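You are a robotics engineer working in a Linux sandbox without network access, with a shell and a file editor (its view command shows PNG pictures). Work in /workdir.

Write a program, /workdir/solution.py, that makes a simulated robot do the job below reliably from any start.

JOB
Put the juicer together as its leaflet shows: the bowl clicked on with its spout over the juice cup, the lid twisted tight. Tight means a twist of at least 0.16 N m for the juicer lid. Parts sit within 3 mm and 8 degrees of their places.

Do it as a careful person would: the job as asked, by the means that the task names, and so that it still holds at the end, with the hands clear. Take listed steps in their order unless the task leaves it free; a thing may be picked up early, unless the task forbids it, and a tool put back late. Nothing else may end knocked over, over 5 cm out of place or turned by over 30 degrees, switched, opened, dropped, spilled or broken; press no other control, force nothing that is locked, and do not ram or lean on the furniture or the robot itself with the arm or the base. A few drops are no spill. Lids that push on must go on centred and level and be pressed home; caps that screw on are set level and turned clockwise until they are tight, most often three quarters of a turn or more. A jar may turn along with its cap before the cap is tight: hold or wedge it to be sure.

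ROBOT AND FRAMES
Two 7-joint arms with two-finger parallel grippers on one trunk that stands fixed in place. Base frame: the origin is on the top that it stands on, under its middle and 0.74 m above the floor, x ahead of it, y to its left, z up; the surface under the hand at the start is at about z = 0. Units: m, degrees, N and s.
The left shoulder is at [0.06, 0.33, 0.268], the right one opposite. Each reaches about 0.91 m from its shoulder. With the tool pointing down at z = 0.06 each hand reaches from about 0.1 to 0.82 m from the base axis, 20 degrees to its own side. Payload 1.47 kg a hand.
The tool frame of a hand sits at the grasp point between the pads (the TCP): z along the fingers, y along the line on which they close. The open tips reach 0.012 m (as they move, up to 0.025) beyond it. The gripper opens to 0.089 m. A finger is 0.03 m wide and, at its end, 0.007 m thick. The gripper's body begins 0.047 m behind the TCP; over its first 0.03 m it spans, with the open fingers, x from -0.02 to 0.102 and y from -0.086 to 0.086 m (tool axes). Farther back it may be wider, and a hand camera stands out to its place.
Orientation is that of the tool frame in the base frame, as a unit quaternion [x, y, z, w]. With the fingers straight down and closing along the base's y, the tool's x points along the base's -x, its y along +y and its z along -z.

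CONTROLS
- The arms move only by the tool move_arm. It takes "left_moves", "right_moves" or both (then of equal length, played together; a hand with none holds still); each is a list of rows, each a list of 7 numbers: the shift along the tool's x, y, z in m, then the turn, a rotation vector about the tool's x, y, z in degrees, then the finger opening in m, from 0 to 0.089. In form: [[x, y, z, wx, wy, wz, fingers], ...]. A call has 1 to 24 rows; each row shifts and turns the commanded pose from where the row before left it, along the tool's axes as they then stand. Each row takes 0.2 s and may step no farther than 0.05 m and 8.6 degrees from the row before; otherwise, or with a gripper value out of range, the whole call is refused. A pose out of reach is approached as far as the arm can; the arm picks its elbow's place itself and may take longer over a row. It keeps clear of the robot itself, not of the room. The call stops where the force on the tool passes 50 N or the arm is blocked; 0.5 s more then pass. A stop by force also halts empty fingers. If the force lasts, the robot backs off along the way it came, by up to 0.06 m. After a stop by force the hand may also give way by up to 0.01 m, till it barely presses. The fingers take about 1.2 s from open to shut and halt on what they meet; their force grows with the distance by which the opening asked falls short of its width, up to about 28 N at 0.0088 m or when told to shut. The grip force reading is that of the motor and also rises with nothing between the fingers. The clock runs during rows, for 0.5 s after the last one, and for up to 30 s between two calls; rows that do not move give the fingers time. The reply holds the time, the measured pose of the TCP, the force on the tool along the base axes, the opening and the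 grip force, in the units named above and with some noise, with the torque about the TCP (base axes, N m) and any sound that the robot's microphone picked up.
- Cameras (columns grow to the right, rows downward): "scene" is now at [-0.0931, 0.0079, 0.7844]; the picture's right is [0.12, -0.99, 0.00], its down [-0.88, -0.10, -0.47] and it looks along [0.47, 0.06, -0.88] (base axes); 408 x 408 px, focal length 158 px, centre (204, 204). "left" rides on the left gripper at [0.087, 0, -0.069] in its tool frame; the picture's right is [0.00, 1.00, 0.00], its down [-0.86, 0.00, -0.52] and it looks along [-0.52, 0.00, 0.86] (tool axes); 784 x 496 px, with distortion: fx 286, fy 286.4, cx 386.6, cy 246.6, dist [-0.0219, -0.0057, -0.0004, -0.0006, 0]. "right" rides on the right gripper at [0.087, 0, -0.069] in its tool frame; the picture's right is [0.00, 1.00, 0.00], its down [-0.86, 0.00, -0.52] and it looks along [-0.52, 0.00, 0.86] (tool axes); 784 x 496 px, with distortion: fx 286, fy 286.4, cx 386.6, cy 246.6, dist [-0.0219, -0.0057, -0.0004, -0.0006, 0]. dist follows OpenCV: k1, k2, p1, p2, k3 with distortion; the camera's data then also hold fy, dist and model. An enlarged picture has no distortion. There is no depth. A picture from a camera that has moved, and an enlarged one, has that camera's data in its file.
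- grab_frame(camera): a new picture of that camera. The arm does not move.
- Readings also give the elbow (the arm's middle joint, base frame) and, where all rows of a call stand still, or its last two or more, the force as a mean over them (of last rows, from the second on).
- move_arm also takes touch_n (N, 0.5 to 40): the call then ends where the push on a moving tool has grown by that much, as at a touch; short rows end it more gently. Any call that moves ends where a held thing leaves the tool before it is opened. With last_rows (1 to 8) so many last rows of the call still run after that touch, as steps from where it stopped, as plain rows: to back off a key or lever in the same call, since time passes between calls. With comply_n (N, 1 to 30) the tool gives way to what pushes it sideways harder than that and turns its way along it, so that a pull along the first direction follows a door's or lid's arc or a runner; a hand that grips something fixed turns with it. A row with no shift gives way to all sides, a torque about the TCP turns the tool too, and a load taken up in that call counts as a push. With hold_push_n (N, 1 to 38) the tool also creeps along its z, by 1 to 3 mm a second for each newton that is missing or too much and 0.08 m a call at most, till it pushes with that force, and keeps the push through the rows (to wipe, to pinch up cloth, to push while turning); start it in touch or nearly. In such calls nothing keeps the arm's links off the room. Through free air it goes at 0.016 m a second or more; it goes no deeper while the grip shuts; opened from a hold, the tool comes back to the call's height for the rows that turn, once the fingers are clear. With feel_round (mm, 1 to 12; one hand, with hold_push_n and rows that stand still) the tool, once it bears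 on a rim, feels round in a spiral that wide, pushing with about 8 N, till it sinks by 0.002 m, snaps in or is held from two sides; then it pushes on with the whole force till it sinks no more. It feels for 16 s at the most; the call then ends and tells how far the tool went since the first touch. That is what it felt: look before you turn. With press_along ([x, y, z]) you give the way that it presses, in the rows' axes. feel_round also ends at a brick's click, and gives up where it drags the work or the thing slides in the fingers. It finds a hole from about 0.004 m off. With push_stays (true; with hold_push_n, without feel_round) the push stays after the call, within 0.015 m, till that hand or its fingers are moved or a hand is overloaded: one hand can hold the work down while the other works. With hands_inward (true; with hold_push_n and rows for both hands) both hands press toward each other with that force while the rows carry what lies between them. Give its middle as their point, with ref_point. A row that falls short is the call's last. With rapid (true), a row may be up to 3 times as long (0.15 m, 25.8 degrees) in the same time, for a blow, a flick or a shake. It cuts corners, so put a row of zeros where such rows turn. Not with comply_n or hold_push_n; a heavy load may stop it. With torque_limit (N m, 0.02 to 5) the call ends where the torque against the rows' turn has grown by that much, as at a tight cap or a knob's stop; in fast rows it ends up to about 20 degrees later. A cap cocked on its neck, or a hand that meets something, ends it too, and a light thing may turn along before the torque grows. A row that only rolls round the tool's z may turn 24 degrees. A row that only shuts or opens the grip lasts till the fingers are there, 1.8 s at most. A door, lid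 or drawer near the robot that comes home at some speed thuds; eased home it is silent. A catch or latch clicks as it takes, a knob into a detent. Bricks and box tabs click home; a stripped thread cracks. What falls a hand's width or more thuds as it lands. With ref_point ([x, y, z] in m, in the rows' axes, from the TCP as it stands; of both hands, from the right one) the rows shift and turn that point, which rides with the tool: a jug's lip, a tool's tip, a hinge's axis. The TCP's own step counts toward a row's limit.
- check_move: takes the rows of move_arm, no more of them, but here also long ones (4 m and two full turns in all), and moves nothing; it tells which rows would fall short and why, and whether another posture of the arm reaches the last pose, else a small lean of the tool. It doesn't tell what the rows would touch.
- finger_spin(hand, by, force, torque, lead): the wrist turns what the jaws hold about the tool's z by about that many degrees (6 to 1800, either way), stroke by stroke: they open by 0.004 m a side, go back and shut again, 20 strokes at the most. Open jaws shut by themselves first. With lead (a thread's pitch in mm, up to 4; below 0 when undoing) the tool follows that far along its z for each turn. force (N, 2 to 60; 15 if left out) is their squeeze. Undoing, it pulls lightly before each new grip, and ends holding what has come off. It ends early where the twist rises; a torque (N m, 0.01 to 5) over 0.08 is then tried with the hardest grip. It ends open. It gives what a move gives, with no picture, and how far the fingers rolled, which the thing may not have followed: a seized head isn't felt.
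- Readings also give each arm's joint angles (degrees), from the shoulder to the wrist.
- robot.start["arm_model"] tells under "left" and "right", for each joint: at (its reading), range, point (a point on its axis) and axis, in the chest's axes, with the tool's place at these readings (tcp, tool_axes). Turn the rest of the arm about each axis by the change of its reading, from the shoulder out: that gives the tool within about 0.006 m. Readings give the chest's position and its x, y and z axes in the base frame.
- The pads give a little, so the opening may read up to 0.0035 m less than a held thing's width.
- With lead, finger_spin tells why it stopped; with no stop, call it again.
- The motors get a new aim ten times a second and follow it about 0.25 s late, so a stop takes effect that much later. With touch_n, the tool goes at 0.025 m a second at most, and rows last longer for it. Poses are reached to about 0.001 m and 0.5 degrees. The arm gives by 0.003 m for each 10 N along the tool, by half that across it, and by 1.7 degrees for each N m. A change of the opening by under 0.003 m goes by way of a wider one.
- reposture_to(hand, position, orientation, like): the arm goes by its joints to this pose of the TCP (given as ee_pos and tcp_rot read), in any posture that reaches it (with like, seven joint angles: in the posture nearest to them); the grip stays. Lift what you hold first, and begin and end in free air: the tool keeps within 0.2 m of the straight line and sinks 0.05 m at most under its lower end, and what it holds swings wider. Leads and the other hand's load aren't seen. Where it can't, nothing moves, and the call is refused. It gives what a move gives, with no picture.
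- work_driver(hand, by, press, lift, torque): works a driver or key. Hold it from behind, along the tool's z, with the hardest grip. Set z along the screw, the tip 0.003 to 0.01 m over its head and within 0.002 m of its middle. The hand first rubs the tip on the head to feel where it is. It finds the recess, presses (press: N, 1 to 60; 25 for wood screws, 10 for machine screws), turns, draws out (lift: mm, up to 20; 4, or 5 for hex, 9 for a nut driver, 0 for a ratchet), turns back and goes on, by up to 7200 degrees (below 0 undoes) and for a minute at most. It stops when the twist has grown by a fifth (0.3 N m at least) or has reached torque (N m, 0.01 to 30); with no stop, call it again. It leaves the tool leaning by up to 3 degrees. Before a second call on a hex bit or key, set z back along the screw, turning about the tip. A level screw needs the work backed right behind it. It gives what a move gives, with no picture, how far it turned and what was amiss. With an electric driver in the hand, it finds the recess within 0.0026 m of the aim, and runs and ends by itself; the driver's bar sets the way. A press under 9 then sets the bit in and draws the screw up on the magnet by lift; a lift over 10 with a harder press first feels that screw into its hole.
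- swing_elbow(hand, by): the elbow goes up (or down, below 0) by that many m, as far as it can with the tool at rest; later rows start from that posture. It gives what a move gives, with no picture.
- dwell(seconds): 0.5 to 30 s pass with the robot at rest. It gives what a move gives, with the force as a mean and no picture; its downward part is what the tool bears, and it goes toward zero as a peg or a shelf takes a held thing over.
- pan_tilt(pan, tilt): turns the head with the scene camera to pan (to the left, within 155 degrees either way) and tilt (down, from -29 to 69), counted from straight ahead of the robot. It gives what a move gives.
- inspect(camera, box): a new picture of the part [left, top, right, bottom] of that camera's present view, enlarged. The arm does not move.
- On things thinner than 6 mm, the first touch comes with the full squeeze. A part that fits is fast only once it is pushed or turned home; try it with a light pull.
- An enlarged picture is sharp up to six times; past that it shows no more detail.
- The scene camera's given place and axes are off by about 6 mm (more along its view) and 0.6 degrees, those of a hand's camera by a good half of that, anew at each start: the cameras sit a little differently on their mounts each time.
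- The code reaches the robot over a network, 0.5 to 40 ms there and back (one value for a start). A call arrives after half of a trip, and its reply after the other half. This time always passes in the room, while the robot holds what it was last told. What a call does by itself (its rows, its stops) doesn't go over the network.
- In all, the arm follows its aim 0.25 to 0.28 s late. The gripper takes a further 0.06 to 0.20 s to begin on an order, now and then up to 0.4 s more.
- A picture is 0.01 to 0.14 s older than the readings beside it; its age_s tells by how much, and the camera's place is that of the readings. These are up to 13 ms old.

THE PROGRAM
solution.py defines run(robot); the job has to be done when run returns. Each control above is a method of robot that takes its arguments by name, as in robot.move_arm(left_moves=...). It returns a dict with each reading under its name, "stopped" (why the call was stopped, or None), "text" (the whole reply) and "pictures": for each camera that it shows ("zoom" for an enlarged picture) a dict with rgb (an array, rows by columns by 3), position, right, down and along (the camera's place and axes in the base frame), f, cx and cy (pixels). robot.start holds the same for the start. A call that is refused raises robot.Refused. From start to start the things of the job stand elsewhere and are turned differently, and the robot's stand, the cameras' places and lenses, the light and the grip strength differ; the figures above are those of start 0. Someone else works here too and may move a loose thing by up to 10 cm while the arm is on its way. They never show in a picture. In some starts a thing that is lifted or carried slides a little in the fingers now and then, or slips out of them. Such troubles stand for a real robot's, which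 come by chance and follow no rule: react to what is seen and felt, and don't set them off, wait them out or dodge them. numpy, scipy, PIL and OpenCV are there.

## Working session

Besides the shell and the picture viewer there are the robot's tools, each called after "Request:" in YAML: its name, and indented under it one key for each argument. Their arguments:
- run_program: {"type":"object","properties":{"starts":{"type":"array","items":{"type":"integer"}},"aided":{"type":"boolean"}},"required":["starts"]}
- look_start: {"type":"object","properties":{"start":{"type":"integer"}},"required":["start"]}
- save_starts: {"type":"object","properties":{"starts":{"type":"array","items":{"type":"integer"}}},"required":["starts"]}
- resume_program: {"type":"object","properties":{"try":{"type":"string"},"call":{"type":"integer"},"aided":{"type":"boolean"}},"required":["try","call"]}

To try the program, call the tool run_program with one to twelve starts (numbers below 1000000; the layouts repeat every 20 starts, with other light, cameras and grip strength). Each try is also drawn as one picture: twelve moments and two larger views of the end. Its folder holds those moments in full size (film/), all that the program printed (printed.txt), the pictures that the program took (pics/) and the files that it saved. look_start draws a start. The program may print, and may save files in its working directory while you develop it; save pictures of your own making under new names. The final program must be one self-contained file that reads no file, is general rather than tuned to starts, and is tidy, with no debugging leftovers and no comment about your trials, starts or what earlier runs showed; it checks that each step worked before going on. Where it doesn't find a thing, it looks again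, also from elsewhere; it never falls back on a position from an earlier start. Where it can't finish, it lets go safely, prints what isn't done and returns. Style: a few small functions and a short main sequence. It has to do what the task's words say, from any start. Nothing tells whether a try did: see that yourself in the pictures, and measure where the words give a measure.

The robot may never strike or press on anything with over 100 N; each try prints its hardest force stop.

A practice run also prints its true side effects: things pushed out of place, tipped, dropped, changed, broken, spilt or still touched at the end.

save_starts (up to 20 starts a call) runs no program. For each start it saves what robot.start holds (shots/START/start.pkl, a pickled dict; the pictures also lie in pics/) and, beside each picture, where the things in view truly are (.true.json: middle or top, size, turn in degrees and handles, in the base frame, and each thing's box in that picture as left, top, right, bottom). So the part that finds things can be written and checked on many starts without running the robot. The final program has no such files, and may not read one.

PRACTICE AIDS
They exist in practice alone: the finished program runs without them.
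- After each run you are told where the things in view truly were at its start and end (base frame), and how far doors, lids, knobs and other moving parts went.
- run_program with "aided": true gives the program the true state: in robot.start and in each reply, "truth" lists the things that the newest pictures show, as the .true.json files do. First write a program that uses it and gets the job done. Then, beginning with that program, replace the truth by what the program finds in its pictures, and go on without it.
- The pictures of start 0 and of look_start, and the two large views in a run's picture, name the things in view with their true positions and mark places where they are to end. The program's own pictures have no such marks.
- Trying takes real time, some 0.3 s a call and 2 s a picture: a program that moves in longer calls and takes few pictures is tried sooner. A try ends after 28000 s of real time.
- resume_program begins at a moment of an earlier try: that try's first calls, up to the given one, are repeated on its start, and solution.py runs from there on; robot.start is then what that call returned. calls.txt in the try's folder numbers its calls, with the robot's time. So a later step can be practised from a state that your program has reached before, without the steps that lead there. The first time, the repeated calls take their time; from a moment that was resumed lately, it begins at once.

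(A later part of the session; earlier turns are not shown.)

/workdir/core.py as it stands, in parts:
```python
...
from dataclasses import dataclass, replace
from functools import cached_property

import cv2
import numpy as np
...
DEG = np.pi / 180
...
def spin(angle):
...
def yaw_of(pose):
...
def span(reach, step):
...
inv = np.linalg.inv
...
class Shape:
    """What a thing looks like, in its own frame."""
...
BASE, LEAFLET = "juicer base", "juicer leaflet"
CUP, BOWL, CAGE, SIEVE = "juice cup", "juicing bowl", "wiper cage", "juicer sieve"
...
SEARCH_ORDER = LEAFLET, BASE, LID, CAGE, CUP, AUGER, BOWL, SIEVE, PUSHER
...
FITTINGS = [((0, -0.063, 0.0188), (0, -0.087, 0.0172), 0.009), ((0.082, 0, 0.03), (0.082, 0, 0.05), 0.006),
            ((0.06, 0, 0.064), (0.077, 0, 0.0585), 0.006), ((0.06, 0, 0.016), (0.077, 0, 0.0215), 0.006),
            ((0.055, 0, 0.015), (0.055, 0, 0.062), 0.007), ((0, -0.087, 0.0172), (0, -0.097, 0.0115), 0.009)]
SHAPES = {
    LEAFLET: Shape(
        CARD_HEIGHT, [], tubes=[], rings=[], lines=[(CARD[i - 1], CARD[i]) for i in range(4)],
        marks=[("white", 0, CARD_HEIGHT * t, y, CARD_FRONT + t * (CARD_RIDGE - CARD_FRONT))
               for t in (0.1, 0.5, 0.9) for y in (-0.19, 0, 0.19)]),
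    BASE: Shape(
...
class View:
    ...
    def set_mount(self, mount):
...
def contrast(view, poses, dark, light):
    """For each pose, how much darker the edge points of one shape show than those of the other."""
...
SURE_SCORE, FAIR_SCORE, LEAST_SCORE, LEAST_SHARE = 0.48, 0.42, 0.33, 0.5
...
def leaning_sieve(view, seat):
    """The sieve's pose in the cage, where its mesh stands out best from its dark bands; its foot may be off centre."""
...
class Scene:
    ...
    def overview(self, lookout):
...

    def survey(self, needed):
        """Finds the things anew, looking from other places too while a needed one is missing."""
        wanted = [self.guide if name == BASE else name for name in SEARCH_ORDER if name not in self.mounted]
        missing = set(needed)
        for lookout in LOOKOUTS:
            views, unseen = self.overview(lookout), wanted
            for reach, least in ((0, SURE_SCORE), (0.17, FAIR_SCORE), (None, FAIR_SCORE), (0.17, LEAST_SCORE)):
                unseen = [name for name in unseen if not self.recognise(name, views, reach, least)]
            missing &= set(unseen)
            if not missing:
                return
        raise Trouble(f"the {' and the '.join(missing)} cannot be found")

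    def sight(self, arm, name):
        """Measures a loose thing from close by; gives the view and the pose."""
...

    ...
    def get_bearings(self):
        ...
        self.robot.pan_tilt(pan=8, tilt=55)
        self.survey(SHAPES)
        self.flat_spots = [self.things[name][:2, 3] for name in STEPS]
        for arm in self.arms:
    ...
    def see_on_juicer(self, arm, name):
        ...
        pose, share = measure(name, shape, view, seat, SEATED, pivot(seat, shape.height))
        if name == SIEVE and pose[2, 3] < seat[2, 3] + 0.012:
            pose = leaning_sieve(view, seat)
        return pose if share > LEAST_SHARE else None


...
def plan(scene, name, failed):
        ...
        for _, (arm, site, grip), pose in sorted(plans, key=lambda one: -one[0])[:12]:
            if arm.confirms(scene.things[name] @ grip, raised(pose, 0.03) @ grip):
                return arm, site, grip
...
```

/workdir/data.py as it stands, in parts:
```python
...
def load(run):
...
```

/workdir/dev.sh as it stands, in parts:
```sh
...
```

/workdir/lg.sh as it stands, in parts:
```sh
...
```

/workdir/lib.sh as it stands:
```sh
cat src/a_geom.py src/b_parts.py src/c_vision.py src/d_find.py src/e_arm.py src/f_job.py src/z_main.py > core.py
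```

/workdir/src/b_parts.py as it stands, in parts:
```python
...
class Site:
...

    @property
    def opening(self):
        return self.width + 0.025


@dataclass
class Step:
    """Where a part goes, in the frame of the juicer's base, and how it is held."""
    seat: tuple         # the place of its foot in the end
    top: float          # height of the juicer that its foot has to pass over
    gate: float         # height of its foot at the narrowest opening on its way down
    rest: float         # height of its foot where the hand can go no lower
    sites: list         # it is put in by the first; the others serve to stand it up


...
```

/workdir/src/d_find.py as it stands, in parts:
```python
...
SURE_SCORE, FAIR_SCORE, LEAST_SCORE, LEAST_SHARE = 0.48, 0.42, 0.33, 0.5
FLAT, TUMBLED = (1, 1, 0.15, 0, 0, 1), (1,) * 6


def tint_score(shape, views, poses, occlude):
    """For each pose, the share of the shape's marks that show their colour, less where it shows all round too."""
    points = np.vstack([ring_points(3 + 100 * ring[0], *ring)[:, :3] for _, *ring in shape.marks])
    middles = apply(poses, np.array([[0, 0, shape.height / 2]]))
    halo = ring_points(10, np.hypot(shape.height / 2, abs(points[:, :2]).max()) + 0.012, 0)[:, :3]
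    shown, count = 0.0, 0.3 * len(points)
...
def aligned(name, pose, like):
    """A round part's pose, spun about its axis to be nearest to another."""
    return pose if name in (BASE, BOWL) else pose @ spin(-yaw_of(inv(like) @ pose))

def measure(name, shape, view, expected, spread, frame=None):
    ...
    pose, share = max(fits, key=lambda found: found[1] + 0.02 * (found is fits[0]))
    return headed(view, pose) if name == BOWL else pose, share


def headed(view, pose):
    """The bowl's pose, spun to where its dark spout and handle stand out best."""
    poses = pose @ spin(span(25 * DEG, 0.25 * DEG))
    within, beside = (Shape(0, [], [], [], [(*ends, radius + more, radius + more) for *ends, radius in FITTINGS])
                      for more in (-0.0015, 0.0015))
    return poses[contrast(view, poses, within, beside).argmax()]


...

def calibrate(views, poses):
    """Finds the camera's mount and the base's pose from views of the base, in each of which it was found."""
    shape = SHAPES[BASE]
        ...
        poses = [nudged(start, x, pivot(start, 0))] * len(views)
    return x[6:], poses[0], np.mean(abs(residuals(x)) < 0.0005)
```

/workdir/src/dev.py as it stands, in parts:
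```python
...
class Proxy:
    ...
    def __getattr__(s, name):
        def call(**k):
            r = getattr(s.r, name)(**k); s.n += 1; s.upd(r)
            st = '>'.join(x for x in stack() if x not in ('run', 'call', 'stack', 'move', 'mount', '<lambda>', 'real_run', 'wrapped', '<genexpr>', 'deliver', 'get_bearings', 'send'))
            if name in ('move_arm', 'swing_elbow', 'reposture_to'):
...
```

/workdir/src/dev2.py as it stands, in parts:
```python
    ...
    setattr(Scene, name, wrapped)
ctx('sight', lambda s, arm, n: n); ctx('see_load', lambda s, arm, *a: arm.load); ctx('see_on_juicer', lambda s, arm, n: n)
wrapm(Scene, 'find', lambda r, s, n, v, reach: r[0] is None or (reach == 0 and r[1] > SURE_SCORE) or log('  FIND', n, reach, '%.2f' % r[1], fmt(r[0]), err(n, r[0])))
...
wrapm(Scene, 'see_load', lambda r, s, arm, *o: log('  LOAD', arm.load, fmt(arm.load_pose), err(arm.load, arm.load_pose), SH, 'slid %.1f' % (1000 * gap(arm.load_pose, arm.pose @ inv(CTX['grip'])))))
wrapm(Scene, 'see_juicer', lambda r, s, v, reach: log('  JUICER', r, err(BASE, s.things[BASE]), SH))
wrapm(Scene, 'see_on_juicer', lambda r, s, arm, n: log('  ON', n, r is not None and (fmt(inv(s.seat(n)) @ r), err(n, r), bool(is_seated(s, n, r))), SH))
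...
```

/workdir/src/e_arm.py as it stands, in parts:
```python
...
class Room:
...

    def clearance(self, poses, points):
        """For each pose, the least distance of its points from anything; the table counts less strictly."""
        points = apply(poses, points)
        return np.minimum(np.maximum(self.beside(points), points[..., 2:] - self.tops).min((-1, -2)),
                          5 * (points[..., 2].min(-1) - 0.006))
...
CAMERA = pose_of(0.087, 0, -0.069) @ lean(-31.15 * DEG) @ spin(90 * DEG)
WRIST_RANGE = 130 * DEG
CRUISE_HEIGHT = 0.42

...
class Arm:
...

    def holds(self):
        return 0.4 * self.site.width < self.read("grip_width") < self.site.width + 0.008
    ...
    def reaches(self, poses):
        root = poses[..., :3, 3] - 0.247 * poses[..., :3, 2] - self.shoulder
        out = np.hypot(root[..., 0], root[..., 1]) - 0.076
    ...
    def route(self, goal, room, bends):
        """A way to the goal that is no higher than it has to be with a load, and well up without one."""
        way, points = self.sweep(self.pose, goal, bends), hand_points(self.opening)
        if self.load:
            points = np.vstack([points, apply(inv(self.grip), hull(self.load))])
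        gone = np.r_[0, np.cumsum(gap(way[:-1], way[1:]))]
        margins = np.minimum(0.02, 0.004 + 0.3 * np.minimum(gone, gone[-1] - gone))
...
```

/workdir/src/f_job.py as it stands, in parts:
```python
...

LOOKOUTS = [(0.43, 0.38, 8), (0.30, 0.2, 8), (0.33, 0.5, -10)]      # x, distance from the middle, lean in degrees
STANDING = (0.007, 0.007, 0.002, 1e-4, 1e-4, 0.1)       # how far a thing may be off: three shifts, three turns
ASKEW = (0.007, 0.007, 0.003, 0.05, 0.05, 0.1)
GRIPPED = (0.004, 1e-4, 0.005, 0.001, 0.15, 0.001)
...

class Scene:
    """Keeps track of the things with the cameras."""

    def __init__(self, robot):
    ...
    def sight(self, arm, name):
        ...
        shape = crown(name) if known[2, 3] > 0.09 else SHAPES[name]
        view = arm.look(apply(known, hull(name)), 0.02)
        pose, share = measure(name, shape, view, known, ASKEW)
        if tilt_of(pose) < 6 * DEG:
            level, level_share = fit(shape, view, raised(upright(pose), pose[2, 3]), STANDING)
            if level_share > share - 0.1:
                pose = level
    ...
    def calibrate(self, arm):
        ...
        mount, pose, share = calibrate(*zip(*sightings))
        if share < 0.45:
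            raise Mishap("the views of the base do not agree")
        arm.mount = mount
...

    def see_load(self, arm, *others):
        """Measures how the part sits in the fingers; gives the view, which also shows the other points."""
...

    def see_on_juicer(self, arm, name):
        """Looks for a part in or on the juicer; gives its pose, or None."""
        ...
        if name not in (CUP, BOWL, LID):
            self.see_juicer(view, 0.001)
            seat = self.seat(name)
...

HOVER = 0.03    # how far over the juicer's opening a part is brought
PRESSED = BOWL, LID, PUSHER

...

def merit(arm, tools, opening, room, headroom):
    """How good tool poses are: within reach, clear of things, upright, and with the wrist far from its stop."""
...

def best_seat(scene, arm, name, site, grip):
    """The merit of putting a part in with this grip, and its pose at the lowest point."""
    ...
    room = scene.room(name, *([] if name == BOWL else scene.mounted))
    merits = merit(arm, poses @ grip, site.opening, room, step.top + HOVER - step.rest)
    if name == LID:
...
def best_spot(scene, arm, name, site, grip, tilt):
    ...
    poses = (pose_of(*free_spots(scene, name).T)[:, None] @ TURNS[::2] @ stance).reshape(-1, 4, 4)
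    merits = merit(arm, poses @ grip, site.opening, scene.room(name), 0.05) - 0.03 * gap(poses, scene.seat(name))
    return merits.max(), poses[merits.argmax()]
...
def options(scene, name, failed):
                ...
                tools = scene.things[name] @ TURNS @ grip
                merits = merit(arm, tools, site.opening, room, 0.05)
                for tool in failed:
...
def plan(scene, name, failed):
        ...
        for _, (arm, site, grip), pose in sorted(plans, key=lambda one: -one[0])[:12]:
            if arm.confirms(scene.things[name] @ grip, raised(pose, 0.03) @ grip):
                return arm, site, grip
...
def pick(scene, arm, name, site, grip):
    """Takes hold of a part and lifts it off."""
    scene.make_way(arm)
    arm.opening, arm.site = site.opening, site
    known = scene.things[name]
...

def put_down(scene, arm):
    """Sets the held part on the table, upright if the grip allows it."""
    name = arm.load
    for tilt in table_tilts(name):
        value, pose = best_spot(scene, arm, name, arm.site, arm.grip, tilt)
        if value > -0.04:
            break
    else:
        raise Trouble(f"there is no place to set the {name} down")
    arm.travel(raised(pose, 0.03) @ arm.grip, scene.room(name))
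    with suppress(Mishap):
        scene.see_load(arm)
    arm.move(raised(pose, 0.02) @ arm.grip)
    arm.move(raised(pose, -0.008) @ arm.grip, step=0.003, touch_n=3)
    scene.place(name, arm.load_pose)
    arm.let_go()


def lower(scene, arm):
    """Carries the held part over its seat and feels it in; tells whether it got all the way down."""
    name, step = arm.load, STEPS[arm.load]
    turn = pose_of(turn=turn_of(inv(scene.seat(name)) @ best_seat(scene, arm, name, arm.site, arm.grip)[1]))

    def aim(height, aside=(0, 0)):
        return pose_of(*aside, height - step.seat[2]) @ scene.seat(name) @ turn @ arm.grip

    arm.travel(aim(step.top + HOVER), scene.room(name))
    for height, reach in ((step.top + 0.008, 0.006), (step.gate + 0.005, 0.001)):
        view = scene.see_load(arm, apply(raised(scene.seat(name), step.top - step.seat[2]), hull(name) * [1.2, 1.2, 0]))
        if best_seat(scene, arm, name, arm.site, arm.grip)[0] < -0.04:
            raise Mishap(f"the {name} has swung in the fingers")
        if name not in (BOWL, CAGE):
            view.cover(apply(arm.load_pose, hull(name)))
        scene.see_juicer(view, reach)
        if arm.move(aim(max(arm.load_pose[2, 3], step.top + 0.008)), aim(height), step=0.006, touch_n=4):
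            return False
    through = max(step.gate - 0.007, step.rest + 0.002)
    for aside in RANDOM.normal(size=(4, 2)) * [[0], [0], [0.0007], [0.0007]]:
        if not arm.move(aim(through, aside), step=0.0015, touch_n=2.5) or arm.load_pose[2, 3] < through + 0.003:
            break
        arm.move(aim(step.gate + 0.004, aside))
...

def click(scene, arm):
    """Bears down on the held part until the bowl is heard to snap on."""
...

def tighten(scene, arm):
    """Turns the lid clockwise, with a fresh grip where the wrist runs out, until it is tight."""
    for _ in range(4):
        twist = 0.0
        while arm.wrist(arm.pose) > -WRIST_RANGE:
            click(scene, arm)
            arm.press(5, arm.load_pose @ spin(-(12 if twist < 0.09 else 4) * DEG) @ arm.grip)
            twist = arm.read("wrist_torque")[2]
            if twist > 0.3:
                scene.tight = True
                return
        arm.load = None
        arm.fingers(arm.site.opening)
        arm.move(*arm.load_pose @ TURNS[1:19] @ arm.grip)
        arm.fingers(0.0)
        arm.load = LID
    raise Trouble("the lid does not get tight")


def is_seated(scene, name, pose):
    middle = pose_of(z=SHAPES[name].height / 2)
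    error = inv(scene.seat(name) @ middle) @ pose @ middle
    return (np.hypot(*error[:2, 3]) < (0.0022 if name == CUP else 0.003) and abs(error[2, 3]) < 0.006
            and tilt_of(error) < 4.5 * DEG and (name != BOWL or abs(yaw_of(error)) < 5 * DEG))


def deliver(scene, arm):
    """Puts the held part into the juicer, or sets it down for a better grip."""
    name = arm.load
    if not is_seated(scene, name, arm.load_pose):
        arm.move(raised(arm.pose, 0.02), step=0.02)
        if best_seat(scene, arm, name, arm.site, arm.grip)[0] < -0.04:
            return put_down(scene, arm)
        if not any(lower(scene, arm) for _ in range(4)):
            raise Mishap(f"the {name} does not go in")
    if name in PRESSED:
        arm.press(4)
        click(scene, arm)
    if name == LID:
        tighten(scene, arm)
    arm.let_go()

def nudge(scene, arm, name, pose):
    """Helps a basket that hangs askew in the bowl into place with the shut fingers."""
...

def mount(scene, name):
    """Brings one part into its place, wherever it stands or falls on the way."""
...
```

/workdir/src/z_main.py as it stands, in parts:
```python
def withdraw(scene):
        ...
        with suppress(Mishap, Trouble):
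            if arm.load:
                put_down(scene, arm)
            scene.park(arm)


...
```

```bash
cd /workdir; cp -r src src_v2; python - <<'E'
import re
def sub(path, old, new, count=1):
    s=open(path).read()
    assert s.count(old)>=1,(path,old)
    open(path,'w').write(s.replace(old,new,count))
D='src/d_find.py'; A='src/e_arm.py'; J='src/f_job.py'
sub(D,'''FLAT, TUMBLED = (1, 1, 0.15, 0, 0, 1), (1,) * 6
''','''FLAT, TUMBLED = (1, 1, 0.15, 0, 0, 1), (1,) * 6
STANDING = (0.007, 0.007, 0.002, 1e-4, 1e-4, 0.1)       # how far a thing may be off: three shifts, three turns
ASKEW = (0.007, 0.007, 0.003, 0.05, 0.05, 0.1)
GRIPPED = (0.004, 1e-4, 0.005, 0.001, 0.15, 0.001)
PINCHED = (0.004, 0.0005, 0.005, 0.025, 0.15, 0.05)
GUIDING = (0.004, 0.004, 0.001, 0.003, 0.003, 0.02)
SEATED = (0.002, 0.002, 0.003, 0.08, 0.08, 0.05)
''')
s=open(J).read(); i=s.index('STANDING = ('); j=s.index('\n\nclass Scene'); open(J,'w').write(s[:i]+s[j:])
sub(D,'''    return pose if name in (BASE, BOWL) else pose @ spin(-yaw_of(inv(like) @ pose))''','''    return pose if name == BASE else pose @ spin(-yaw_of(inv(like) @ pose))''')
sub(D,'''    return headed(view, pose) if name == BOWL else pose, share


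def headed(view, pose):
    """The bowl's pose, spun to where its dark spout and handle stand out best."""
    poses = pose @ spin(span(25 * DEG, 0.25 * DEG))
    within, beside = (Shape(0, [], [], [], [(*ends, radius + more, radius + more) for *ends, radius in FITTINGS])
                      for more in (-0.0015, 0.0015))
    return poses[contrast(view, poses, within, beside).argmax()]
''','''    return headed(view, pose, 25 * DEG) if name == BOWL else pose, share


def headed(view, pose, reach):
    """The bowl's pose, spun by up to this angle to where its dark spout and handle stand out best."""
    poses = pose @ spin(span(reach, 0.25 * DEG))
    within, beside = (Shape(0, [], [], [], [(*ends, radius + more, radius + more) for *ends, radius in FITTINGS])
                      for more in (-0.0015, 0.0015))
    return poses[contrast(view, poses, within, beside).argmax()]
''')
sub(D,'''def calibrate(views, poses):
    """Finds the camera's mount and the base's pose from views of the base, in each of which it was found."""''','''def reconcile(views, poses):
    """The camera's mount and the base's pose that suit all views, in each of which the base was found."""''')
sub(D,'''    return x[6:], poses[0], np.mean(abs(residuals(x)) < 0.0005)
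''','''    return x[6:], poses[0], np.mean(abs(residuals(x)) < 0.0005)


def calibrate(views, poses):
    """Like reconcile, but finds the base anew in each view as the mount gets better known."""
    results = []
    for _ in range(3):
        results.append(reconcile(views, poses))
        mount, pose, share = max(results, key=lambda result: result[2])
        for view in views:
            view.set_mount(mount)
        poses = [measure(BASE, SHAPES[BASE], view, pose, STANDING)[0] for view in views]
    return mount, pose, share
''')
E
bash lib.sh; cat > t18.py <<'E'
from data import *
import glob
W,B=(Shape(0, [], [], [], [(*ends, radius + more, radius + more) for *ends, radius in FITTINGS]) for more in (-0.0015, 0.0015))
for run in sorted(glob.glob('runs/01[5-9]*')+glob.glob('runs/02[01]*')):
    try: M=load(run)
    except Exception: continue
    for m in M:
        if m.get('name')==BOWL and 'sight' in m['stack'] and m['truth'][BOWL]['tilt']<2:
            v=view(m,m['mount']); T=tpose(m['truth'][BOWL])
            p,s=measure(BOWL,SHAPES[BOWL],v,T,ASKEW)
            a=span(np.pi,.5*DEG); c=contrast(v,p@spin(a+yaw_of(T)-yaw_of(p)),W,B)
            print(run,m['n'],'%.2f'%s,'best %.1f c %.3f'%(a[c.argmax()]/DEG,c.max()),'near %.3f far %.3f'%(c[abs(a)<.1].max(),c[abs(a)>.3].max()))
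E
python t18.py
```

```text
runs/018_start2 60 0.83 best 1.0 c 0.172 near 0.172 far 0.043
runs/020_start2 58 0.83 best 1.5 c 0.158 near 0.158 far 0.042
runs/021_start0 53 0.89 best 0.5 c 0.199 near 0.199 far 0.047
runs/021_start1 89 0.82 best 1.0 c 0.171 near 0.171 far 0.027
runs/021_start3 56 0.91 best -1.0 c 0.206 near 0.206 far 0.041
runs/021_start3 72 0.93 best -0.0 c 0.101 near 0.101 far 0.030
runs/021_start4 106 0.89 best -0.0 c 0.131 near 0.131 far 0.035
runs/021_start4 139 0.87 best -1.0 c 0.133 near 0.133 far 0.046
runs/021_start4 161 0.93 best -0.0 c 0.187 near 0.187 far 0.067
runs/021_start6 75 0.90 best -0.5 c 0.110 near 0.110 far 0.034
runs/021_start6 108 0.91 best 0.5 c 0.117 near 0.117 far 0.037
```

```bash
cd /workdir; cat > ed.py <<'E'
D='src/d_find.py'; A='src/e_arm.py'; J='src/f_job.py'; B='src/b_parts.py'; C='src/c_vision.py'; G='src/a_geom.py'; Z='src/z_main.py'
def sub(path, old, new, count=1):
    s=open(path).read()
    assert s.count(old)>=1,(path,old)
    open(path,'w').write(s.replace(old,new,count))
def between(path, start, end, new):
    s=open(path).read(); i=s.index(start); j=s.index(end,i) if end else len(s)
    open(path,'w').write(s[:i]+new+s[j:])
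E
python - <<'E'
from ed import *
# arm
sub(A,'''    def holds(self):''','''    @property
    def points(self):
        """Points on the outside of the hand and of what it holds, in the tool frame."""
        load = [apply(inv(self.grip), hull(self.load))] if self.load else []
        return np.vstack([hand_points(self.opening), *load])

    def forearm(self, poses):
        """For each tool pose, points under the forearm near the wrist."""
        roots = backed(poses, WRIST_LENGTH)[:, None, :3, 3]
        sag = 0.04 + 0.1 * np.sin(tilt_of(poses))
        points = roots + np.array([[0.05], [0.2]]) * (self.shoulder - roots) - np.outer(sag, [0, 0, 1])[:, None]
        return (points[:, None] + grid(*[[-0.03, 0.03]] * 2, [0])[:, None]).reshape(len(poses), -1, 3)

    def holds(self):''')
sub(A,'''WRIST_RANGE = 130 * DEG
''','''WRIST_RANGE, WRIST_LENGTH = 130 * DEG, 0.247
''')
sub(A,'''        root = poses[..., :3, 3] - 0.247 * poses[..., :3, 2] - self.shoulder''','''        root = backed(poses, WRIST_LENGTH)[..., :3, 3] - self.shoulder''')
sub(A,'''        way, points = self.sweep(self.pose, goal, bends), hand_points(self.opening)
        if self.load:
            points = np.vstack([points, apply(inv(self.grip), hull(self.load))])
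''','''        way, points = self.sweep(self.pose, goal, bends), self.points
''')
sub(A,'''    def clearance(self, poses, points):
        """For each pose, the least distance of its points from anything; the table counts less strictly."""
        points = apply(poses, points)
''','''    def clearance(self, points):
        """For each set of points, its least distance from anything; the table counts less strictly."""
''')
# scene
sub(J,'''        view = arm.look(apply(known, hull(name)), 0.02)
        pose, share = measure(name, shape, view, known, ASKEW)
''','''        view = arm.look(apply(known, hull(name)), 0.02)
        pose, share = measure(name, shape, view, known, ASKEW)
        if name == BOWL:
            pose, share = measure(name, shape, view, headed(view, pose, np.pi), ASKEW)
''')
sub(J,"        if share < 0.45:\n            raise Mishap(\"the views","        if share < 0.55:\n            raise Mishap(\"the views")
between(J,'    def see_load(self','    def see_on_juicer','''    def see_load(self, arm):
        """Measures how the part sits in the fingers."""
        name, expected = arm.load, arm.load_pose
        view = arm.look(apply(expected, hull(name)), 0.02)
        pads = arm.pose @ pose_of(z=tip_reach(arm.site.width) - 0.008)
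        pose, share = measure(name, SHAPES[name], view, expected, PINCHED if arm.site.wall else GRIPPED, pads)
        if share < 0.4:
            raise Mishap(f"the {name} cannot be made out in the fingers")
        arm.grip = inv(pose) @ arm.pose

    def see_juicer(self, view):
        """Measures the juicer's axis in a view; tells whether it showed."""
        name, known = self.guide, self.things[self.guide]
        pose, share = measure(name, SHAPES[name], view, known, GUIDING)
        if share > 0.4:
            self.place(name, aligned(name, pose, known))
        return share > 0.4

    def size_up(self, arm, hover):
        """Measures the juicer from beside it, where the load does not hide it, with the hand turned as it will be."""
        guide, load = self.things[self.guide], hover @ inv(arm.grip)
        over = pose_of(*(guide - load)[:2, 3], max(0.0, SHAPES[BASE].height + HOVER - load[2, 3])) @ hover
        goals = pose_of(*apply(spin(yaw_of(hover @ DOWN)), grid([0.045], [-0.1, 0.1], [0])).T) @ over
        merits = merit(arm, goals, arm.points, self.room(arm.load), 0.0) - 0.1 * gap(goals, guide)
        arm.travel(goals[merits.argmax()], self.room(arm.load))
        view = arm.look(apply(guide, hull(self.guide)), 0.015)
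        view.cover(apply(arm.load_pose, hull(arm.load)), 0.003)
        if not self.see_juicer(view):
            raise Mishap("the juicer is not where it was")

''')
sub(J,'''            self.see_juicer(view, 0.001)''','''            self.see_juicer(view)''')
sub(J,'''HOVER = 0.03    # how far over the juicer's opening a part is brought
''','')
sub(J,'''# x, distance from the middle, lean in degrees
''','''# x, distance from the middle, lean in degrees
HOVER = 0.03                                                        # how far over the juicer's opening a part is brought
''')
between(J,'def merit(','def best_seat','''def merit(arm, tools, points, room, headroom):
    """How good tool poses are: within reach, with these points clear of things, upright, and far from the wrist's stop."""
    merits = np.full(len(tools), -1.0)
    usable = arm.reaches(tools) & arm.reaches(raised(tools, headroom)) & arm.reaches(backed(tools, 0.06))
    if usable.any():
        tools = tools[usable]
        merits[usable] = (np.minimum(room.clearance(np.hstack([apply(tools, points), arm.forearm(tools)])), 0.03)
                          - 0.004 * (arm.wrist(tools) / WRIST_RANGE) ** 2 - 0.02 * gap(tools, pose_of(*arm.shoulder))
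                          - 0.012 * np.arccos(np.minimum(1, -tools[:, 2, 2])))
    return merits


''')
s=open(J).read().replace('grip, site.opening, room,','grip, hand_points(site.opening), room,').replace('grip, site.opening, scene.room(name)','grip, hand_points(site.opening), scene.room(name)').replace('tools, site.opening, room','tools, hand_points(site.opening), room'); open(J,'w').write(s)
sub(J,'''            if arm.confirms(''','''            scene.make_way(arm)
            if arm.confirms(''')
sub(J,'''    scene.make_way(arm)
    arm.opening, arm.site''','''    arm.opening, arm.site''')
sub(J,'''    """Takes hold of a part and lifts it off."""''','''    """Takes hold of a part, after a close look at it."""''')
between(J,'def put_down(','def click(','''def put_down(scene, arm):
    """Lowers the held part onto the table, upright if the grip allows it."""
    name = arm.load
    for tilt in table_tilts(name):
        value, pose = best_spot(scene, arm, name, arm.site, arm.grip, tilt)
        if value > -0.04:
            break
    else:
        raise Trouble(f"there is no place to set the {name} down")
    arm.travel(raised(pose, 0.03) @ arm.grip, scene.room(name))
    with suppress(Mishap):
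        scene.see_load(arm)
    arm.move(raised(pose, 0.02) @ arm.grip)
    arm.move(raised(pose, -0.008) @ arm.grip, step=0.003, touch_n=3)


def rest_load(scene, arm):
    """Sees to it that whatever the hand holds rests on something."""
    for _ in range(3):
        with suppress(Mishap):
            if arm.load and not is_seated(scene, arm.load, arm.load_pose):
                put_down(scene, arm)
            return


def lower(scene, arm):
    """Carries the held part over its seat and feels it in; tells whether it got all the way down."""
    name, step = arm.load, STEPS[arm.load]
    turn = pose_of(turn=turn_of(inv(scene.seat(name)) @ best_seat(scene, arm, name, arm.site, arm.grip)[1]))

    def aim(height, aside=(0, 0)):
        return pose_of(*aside, height - step.seat[2]) @ scene.seat(name) @ turn @ arm.grip

    scene.size_up(arm, aim(step.top + HOVER))
    scene.see_load(arm)
    arm.travel(aim(step.top + HOVER), scene.room(name))
    for height in (step.top + 0.008, step.gate + 0.005):
        scene.see_load(arm)
        if best_seat(scene, arm, name, arm.site, arm.grip)[0] < -0.04:
            raise Mishap(f"the {name} has swung in the fingers")
        if arm.move(aim(max(arm.load_pose[2, 3], step.top + 0.008)), aim(height), step=0.006, touch_n=4):
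            return False
    through = max(step.gate - 0.007, step.rest + 0.002)
    for aside in RANDOM.normal(size=(4, 2)) * [[0], [0], [0.0007], [0.0007]]:
        if not arm.move(aim(through, aside), step=0.0015, touch_n=2.5) or arm.load_pose[2, 3] < through + 0.003:
            break
        arm.move(aim(step.gate + 0.004, aside))
        if name == LID and not scene.clicked:       # the bowl came up with it, so it is on the thread
            return True
    else:
        return False
    if name != LID:
        arm.move(aim(step.rest + (0.002 if name in PRESSED else -0.008), aside), step=0.003, touch_n=4)
    return arm.load_pose[2, 3] < step.rest + 0.006


''')
between(J,'def tighten(','def nudge(','''def tighten(scene, arm):
    """Turns the lid clockwise, with a fresh grip where the wrist runs out, until the twist tells that it is tight."""
    turned, twists = 0, [0.0]
    while twists[-1] < 0.3 and min(twists[-6:]) < 0.19:
        if turned > 270:
            arm.move(raised(arm.pose, 0.015), step=0.003, touch_n=2.5)
            raise Mishap("the lid does not get tight")
        if arm.wrist(arm.pose) < -WRIST_RANGE:
            arm.load = None
            arm.fingers(arm.site.opening)
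            arm.move(*arm.load_pose @ TURNS[1:13] @ arm.grip)
            arm.fingers(0.0)
            arm.load = LID
        click(scene, arm)
        stroke = 12 if twists[-1] < 0.09 else 4
        arm.press(5, arm.load_pose @ spin(-stroke * DEG) @ arm.grip)
        turned += stroke
        twists.append(arm.read("wrist_torque")[2])
    scene.tight = True


def is_seated(scene, name, pose):
    """Whether a part is in its place; a lid that lies level and low is on the thread, even if the juicer has shifted."""
    middle = pose_of(z=SHAPES[name].height / 2)
    error = inv(scene.seat(name) @ middle) @ pose @ middle
    return (np.hypot(*error[:2, 3]) < {CUP: 0.0022, LID: 0.012}.get(name, 0.003) and abs(error[2, 3]) < 0.007
            and tilt_of(error) < 4.5 * DEG and (name != BOWL or abs(yaw_of(error)) < 5 * DEG))


def deliver(scene, arm):
    """Puts the held part into the juicer."""
    name = arm.load
    if not is_seated(scene, name, arm.load_pose):
        arm.move(raised(arm.pose, 0.02), step=0.02)
        if best_seat(scene, arm, name, arm.site, arm.grip)[0] < -0.04:
            raise Mishap(f"the {name} needs another grip")
        if not any(lower(scene, arm) for _ in range(4)):
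            raise Mishap(f"the {name} does not go in")
    if name in PRESSED:
        arm.press(4)
        click(scene, arm)
    if name == LID:
        tighten(scene, arm)


''')
between(J,'def mount(',None,'''def attempt(scene, name, failed):
    """Tries once to take a part and put it in, and notes where it was left; gives the arm, with its hand free."""
    arm, site, grip = plan(scene, name, failed)
    failed.append(scene.things[name] @ grip)
    try:
        pick(scene, arm, name, site, grip)
        failed.clear()
        deliver(scene, arm)
    except Mishap as mishap:
        print(f"{mishap}; trying again")
        rest_load(scene, arm)
    if not failed:
        scene.place(name, arm.load_pose if arm.load else upright(arm.load_pose))
    arm.let_go()
    return arm


def mount(scene, name):
    """Brings one part into its place, wherever it stands or falls on the way."""
    failed = []
    for _ in range(12):
        arm = attempt(scene, name, failed)
        pose = check(scene, arm, name) if np.linalg.norm((scene.things[name] - scene.seat(name))[:2, 3]) < 0.08 else None
        if pose is None:
            scene.survey([name])
        elif is_seated(scene, name, pose) and (scene.clicked or name not in PRESSED) and (scene.tight or name != LID):
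            scene.mounted.append(name)
            scene.place(name, pose if name == scene.guide else scene.seat(name))
            return
        else:
            scene.things[name] = pose
    raise Trouble(f"the {name} could not be put in")


''')
sub(Z,'''            if arm.load:
                put_down(scene, arm)
''','''            if arm.load:
                rest_load(scene, arm)
                arm.let_go()
''')
E
sed -i "s/wrapm(Scene, 'see_juicer', lambda r, s, v, reach:/wrapm(Scene, 'see_juicer', lambda r, s, v:/" src/dev2.py
sed -i "s/^ctx('sight', lambda s, arm, n: n);/ctx('size_up', lambda s, arm, h: s.guide); ctx('sight', lambda s, arm, n: n);/" src/dev2.py
sed -i "s/'deliver', 'get_bearings'/'deliver', 'attempt', 'get_bearings'/" src/dev.py
bash dev.sh; cat > t19.py <<'E'
from data import *
import glob
order=list(STEPS)
for run in sorted(glob.glob('runs/02[01]*')):
    M=load(run); o=''
    for m in M:
        if 'see_on_juicer' in m['stack'] and m['name']!=PUSHER:
            n=order[order.index(m['name'])+1]; v=view(m,m['mount']); seat=m['things'][BASE]@pose_of(*STEPS[n].seat)
            p,s=measure(n,crown(n),v,seat,SEATED,pivot(seat,SHAPES[n].height))
            o+=' %s %.2f/%.2f'%(n[-4:],s,tint_score(crown(n),[v],p[None],True)[0])
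    print(run[5:],'NEG',o); o=''
    for m in M:
        if 'see_on_juicer' in m['stack']:
            n=m['name']; v=view(m,m['mount']); seat=m['things'][BASE]@pose_of(*STEPS[n].seat)
            p,s=measure(n,crown(n),v,seat,SEATED,pivot(seat,SHAPES[n].height))
            o+=' %s %.2f/%.2f'%(n[-4:],s,tint_score(crown(n),[v],p[None],True)[0])
    print(run[5:],'POS',o,flush=True)
E
python t19.py
```

```text
020_start2 NEG  bowl 0.36/0.30 cage 0.47/0.05 ieve 0.44/0.37 uger 0.72/0.00  lid 0.63/0.11 sher 0.69/0.92
020_start2 POS   cup 0.93/0.59 bowl 0.85/0.78 cage 0.76/0.52 ieve 0.72/0.54 uger 0.87/0.66  lid 0.94/0.54 sher 0.85/0.92
021_start0 NEG  bowl 0.31/0.00 cage 0.66/0.00 ieve 0.50/0.62 uger 0.70/0.02 uger 0.75/0.00  lid 0.60/0.30 sher 0.56/0.85
021_start0 POS   cup 0.92/0.69 bowl 0.86/0.78 cage 0.89/0.44 ieve 0.70/0.61 ieve 0.71/0.63 uger 0.81/0.65  lid 0.92/0.59 sher 0.91/0.90
021_start1 NEG  bowl 0.40/0.00 cage 0.60/0.00 ieve 0.47/0.30 uger 0.67/0.36 uger 0.75/0.00 uger 0.79/0.04  lid 0.62/0.19
021_start1 POS   cup 0.94/0.54 bowl 0.74/0.85 cage 0.83/0.47 ieve 0.58/0.60 ieve 0.72/0.48 ieve 0.78/0.62 uger 0.85/0.85
021_start3 NEG  bowl 0.59/0.00 cage 0.55/0.00 ieve 0.50/0.58 uger 0.71/0.00 uger 0.78/0.00  lid 0.65/0.06 sher 0.67/0.92
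021_start3 POS   cup 0.86/0.72 bowl 0.88/0.57 cage 0.93/0.63 ieve 0.82/0.67 ieve 0.81/0.61 uger 0.78/0.60  lid 0.96/0.58
021_start4 NEG  bowl 0.58/0.00 bowl 0.64/0.00 cage 0.56/0.00 ieve 0.50/0.54 uger 0.69/0.00 uger 0.72/0.14  lid 0.62/0.08 sher 0.60/0.91
021_start4 POS   cup 0.85/0.62  cup 0.85/0.52 bowl 0.84/0.63 cage 0.90/0.45 ieve 0.62/0.58 ieve 0.84/0.51 uger 0.74/0.61  lid 0.91/0.61 sher 0.90/0.82
021_start5 NEG  bowl 0.59/0.00 cage 0.47/0.00 ieve 0.54/0.41 uger 0.68/0.00 uger 0.75/0.00  lid 0.66/0.13 sher 0.72/0.92
021_start5 POS   cup 0.86/0.61 bowl 0.76/0.70 cage 0.80/0.49 ieve 0.78/0.64 ieve 0.75/0.56 uger 0.84/0.64  lid 0.93/0.69 sher 0.89/0.92
021_start6 NEG  bowl 0.70/0.05 cage 0.55/0.00 ieve 0.57/0.60 uger 0.69/0.00 uger 0.77/0.20  lid 0.67/0.27 sher 0.68/0.78
021_start6 POS   cup 0.92/0.68 bowl 0.83/0.35 cage 0.91/0.75 ieve 0.69/0.62 ieve 0.73/0.44 uger 0.85/0.61  lid 0.95/0.69 sher 0.91/0.92
```

```bash
cd /workdir; for d in runs/01[3-9]* runs/02[01]*; do [ -f $d/log.txt ] && W=125 bash lg.sh $d | grep -B1 -E "PRINT.*(left the fingers|slipped)" | grep -v "^--" | grep -v PRINT | sed "s|^|${d:5} |"; done | head -30; W=170 bash lg.sh runs/021_start4 | grep -B3 -A2 "not get through"
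```

```text
018_start2 483 596s l lower>travel (285.4 204.3 305.5 y154 t2.5) F [-0.3, 0.2, 0.3] Tz -0.02 w0.1  
018_start2 556 684s l lower>travel (198.2 106.1 120.1 y65 t0.3) F [-0.8, 0.0, 0.5] Tz -0.01 w0.1 STOP  1 (left hand): the held thing lef
021_start3 62 108s r lower>travel (224.4 -3.4 206.6 y-160 t0.9) F [-0.2, 0.1, 0.9] Tz 0.02 w0.1 STOP  18 (right hand): the held thing le
021_start6 42 85s l lower>travel (282.5 329.6 104.8 y147 t0.6) F [-0.5, -0.7, 0.2] Tz 0.0 w0.1 STOP  8 (left hand): the held thing left 
021_start6 257 380s l lower>travel (327.0 151.7 131.0 y178 t9.4) F [1.2, -1.4, 3.4] Tz -0.01 w0.0 STOP  23 (left hand): the held thing l
PLAN sieve left 0 (443.2 -284.7 1.6 y125 t0.0) lean 10
208 291s l pick>travel (396.5 -250.9 167.9 y96 t9.6) F [0.3, 0.2, 0.0] Tz -0.01 w30.9  
209 292s l pick>travel (396.8 -251.8 167.2 y95 t9.8) F [0.4, 0.0, -0.4] Tz -0.01 w30.9  
PRINT the left hand did not get through; trying again
210 293s l let_go (396.7 -251.8 169.7 y95 t9.8) F [0.2, 0.2, 0.6] Tz -0.01 w30.9  
211 298s l survey>overview>park>travel (426.8 457.7 422.2 y180 t7.8) F [0.7, 1.5, -0.2] Tz 0.05 w30.9  
```

```bash
cd /workdir; python - <<'E'
from ed import *
between(J,'    def survey(self','    def sight(','''    def survey(self, needed):
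        """Finds the things anew, looking from other places too while a needed one is missing; gives the missing ones."""
        wanted = [self.guide if name == BASE else name for name in SEARCH_ORDER if name not in self.mounted]
        missing = set(needed)
        for enough, lookout in product((FAIR_SCORE, LEAST_SCORE), LOOKOUTS):
            views, unseen = self.overview(lookout), wanted
            for reach, least in ((0, SURE_SCORE), (0.17, FAIR_SCORE), (None, enough)):
                unseen = [name for name in unseen if not self.recognise(name, views, reach, least if name in missing else max(least, FAIR_SCORE))]
            missing &= set(unseen)
            if not missing:
                break
        return missing

''')
sub(G,'from functools import cached_property\n','from functools import cached_property\nfrom itertools import product\n')
sub(J,'''        self.survey(SHAPES)
''','''        missing = self.survey(SHAPES)
        if missing:
            raise Trouble(f"the {' and the '.join(missing)} cannot be found")
''')
sub(J,'''        if name == SIEVE and pose[2, 3] < seat[2, 3] + 0.012:
            pose = leaning_sieve(view, seat)
        return pose if share > LEAST_SHARE else None
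''','''        if share < (0.76 if name == PUSHER else LEAST_SHARE) or tint_score(shape, [view], pose[None], True)[0] < 0.25:
            return None
        return leaning_sieve(view, seat) if name == SIEVE and pose[2, 3] < seat[2, 3] + 0.012 else pose
''')
sub(J,'''arm.confirms(scene.things[name] @ grip, raised''','''arm.confirms(backed(scene.things[name] @ grip, 0.07), scene.things[name] @ grip, raised''')
sub(J,'''        pose = check(scene, arm, name) if np.linalg.norm((scene.things[name] - scene.seat(name))[:2, 3]) < 0.08 else None
        if pose is None:
            scene.survey([name])
        elif is_seated''','''        pose = check(scene, arm, name) if gap(scene.things[name], scene.seat(name)) < 0.05 else None
        if pose is None:
            if not scene.survey([name]):
                continue
            pose = check(scene, arm, name)
        if pose is None:
            raise Trouble(f"the {name} cannot be found")
        if is_seated''')
sub(J,'''            return
        else:
            scene.things[name] = pose
''','''            return
        scene.things[name] = pose
''')
E
sed -n '/def confirms/,/def send/p' src/e_arm.py; bash dev.sh
```

```text
    def confirms(self, *goals):
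        """Asks the robot whether the arm gets to these poses, one after the other."""
        way = [self.pose]
        for goal in goals:
            between = self.sweep(way[-1], goal, (0, 0))[7::8]
            between[:, 2, 3] = np.linspace(way[-1][2, 3], goal[2, 3], len(between) + 1)[1:]
            way += list(between)
        return "short" not in self.call("check_move", **{f"{self.side}_moves": rows_along(np.array(way), 0.04)})["text"]

    def send(self, way, **options):
```

```bash
cd /workdir; python - <<'E'
from ed import *
sub(J,'''    scene.see_load(arm)
    arm.travel(aim(step.top + HOVER), scene.room(name))''','''    arm.travel(aim(step.top + HOVER), scene.room(name))''')
E
bash dev.sh; python -c "import ast;ast.parse(open('solution.py').read())"
```

```text
(no output)
```

Request:
run_program:
  starts: [1,3]
  aided: true

```text
start 1: the program ran to its end; ended at 117 s after 63 calls; force stops 0; side effects: none; picture: runs/023_start1/film.png
truly, at the start (base frame, m): juicer base middle [0.241, 0.175, 0.066], turned -31.0 degrees; wiper cage middle [0.366, 0.589, 0.042], turned -90.0 degrees; juicer sieve middle [0.445, -0.305, 0.043], turned -89.0 degrees; auger middle [0.177, -0.004, 0.039], turned -122.0 degrees; pusher middle [0.168, 0.494, 0.042], turned 107.0 degrees; juice cup middle [0.244, 0.601, 0.037], turned -9.0 degrees; juicing bowl middle [0.419, -0.184, 0.047], turned -89.0 degrees; juicer lid middle [0.362, 0.459, 0.041], turned -90.0 degrees; juicer leaflet middle [0.5, 0.139, 0.133], turned -90.0 degrees; right juicer tray middle [0.344, -0.232, 0.006], turned -89.0 degrees
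truly, at the end (base frame, m): juicer base middle [0.241, 0.175, 0.066], turned -31.0 degrees; wiper cage middle [0.366, 0.589, 0.042], turned -90.0 degrees; juicer sieve middle [0.445, -0.305, 0.043], turned -89.0 degrees; auger middle [0.177, -0.004, 0.039], turned -122.0 degrees; pusher middle [0.168, 0.494, 0.042], turned 107.0 degrees; juice cup middle [0.209, 0.121, 0.042], turned -48.0 degrees; juicing bowl middle [0.419, -0.184, 0.047], turned -89.0 degrees; juicer lid middle [0.362, 0.459, 0.041], turned -90.0 degrees; right juicer tray middle [0.344, -0.232, 0.006], turned -89.0 degrees
the juice cup is in place
Not done: juicing bowl, wiper cage, juicer sieve, auger, juicer lid, pusher, as no hand can take the juicing bowl where it lies

start 3: the program ran to its end; ended at 486 s after 323 calls; force stops 0; side effects: none; picture: runs/023_start3/film.png
truly, at the start (base frame, m): juicer base middle [0.293, 0.168, 0.066], turned -153.0 degrees; wiper cage middle [0.455, 0.528, 0.042], turned -92.0 degrees; juicer sieve middle [0.481, -0.365, 0.043], turned 144.0 degrees; auger middle [0.287, -0.423, 0.039], turned 135.0 degrees; pusher middle [0.268, 0.383, 0.042], turned 41.0 degrees; juice cup middle [0.324, 0.491, 0.037], turned 58.0 degrees; juicing bowl middle [0.321, -0.175, 0.047], turned 112.0 degrees; juicer lid middle [0.445, 0.399, 0.041], turned -92.0 degrees; juicer leaflet middle [0.546, 0.1, 0.133], turned -90.0 degrees; right juicer tray middle [0.358, -0.265, 0.006], turned -90.0 degrees; left juicer tray middle [0.352, 0.467, 0.006], turned -92.0 degrees
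truly, at the end (base frame, m): juicer base middle [0.293, 0.168, 0.066], turned -154.0 degrees; wiper cage middle [0.31, 0.136, 0.142], turned -165.0 degrees; juicer sieve middle [0.31, 0.136, 0.143], turned -144.0 degrees; pusher middle [0.309, 0.136, 0.226], turned -4.0 degrees; juice cup middle [0.265, 0.224, 0.042], turned -30.0 degrees; juicing bowl middle [0.281, 0.148, 0.143], turned -154.0 degrees; juicer lid middle [0.309, 0.135, 0.211], turned -168.0 degrees; left juicer tray middle [0.352, 0.467, 0.006], turned -92.0 degrees; right juicer tray middle [0.358, -0.265, 0.006], turned -90.0 degrees
the juice cup is in place
the juicing bowl is in place
the wiper cage does not go in; trying again
the wiper cage is in place
the juicer sieve is in place
the auger has left the fingers; trying again
the auger is in place
the juicer lid is in place
the pusher is in place
```

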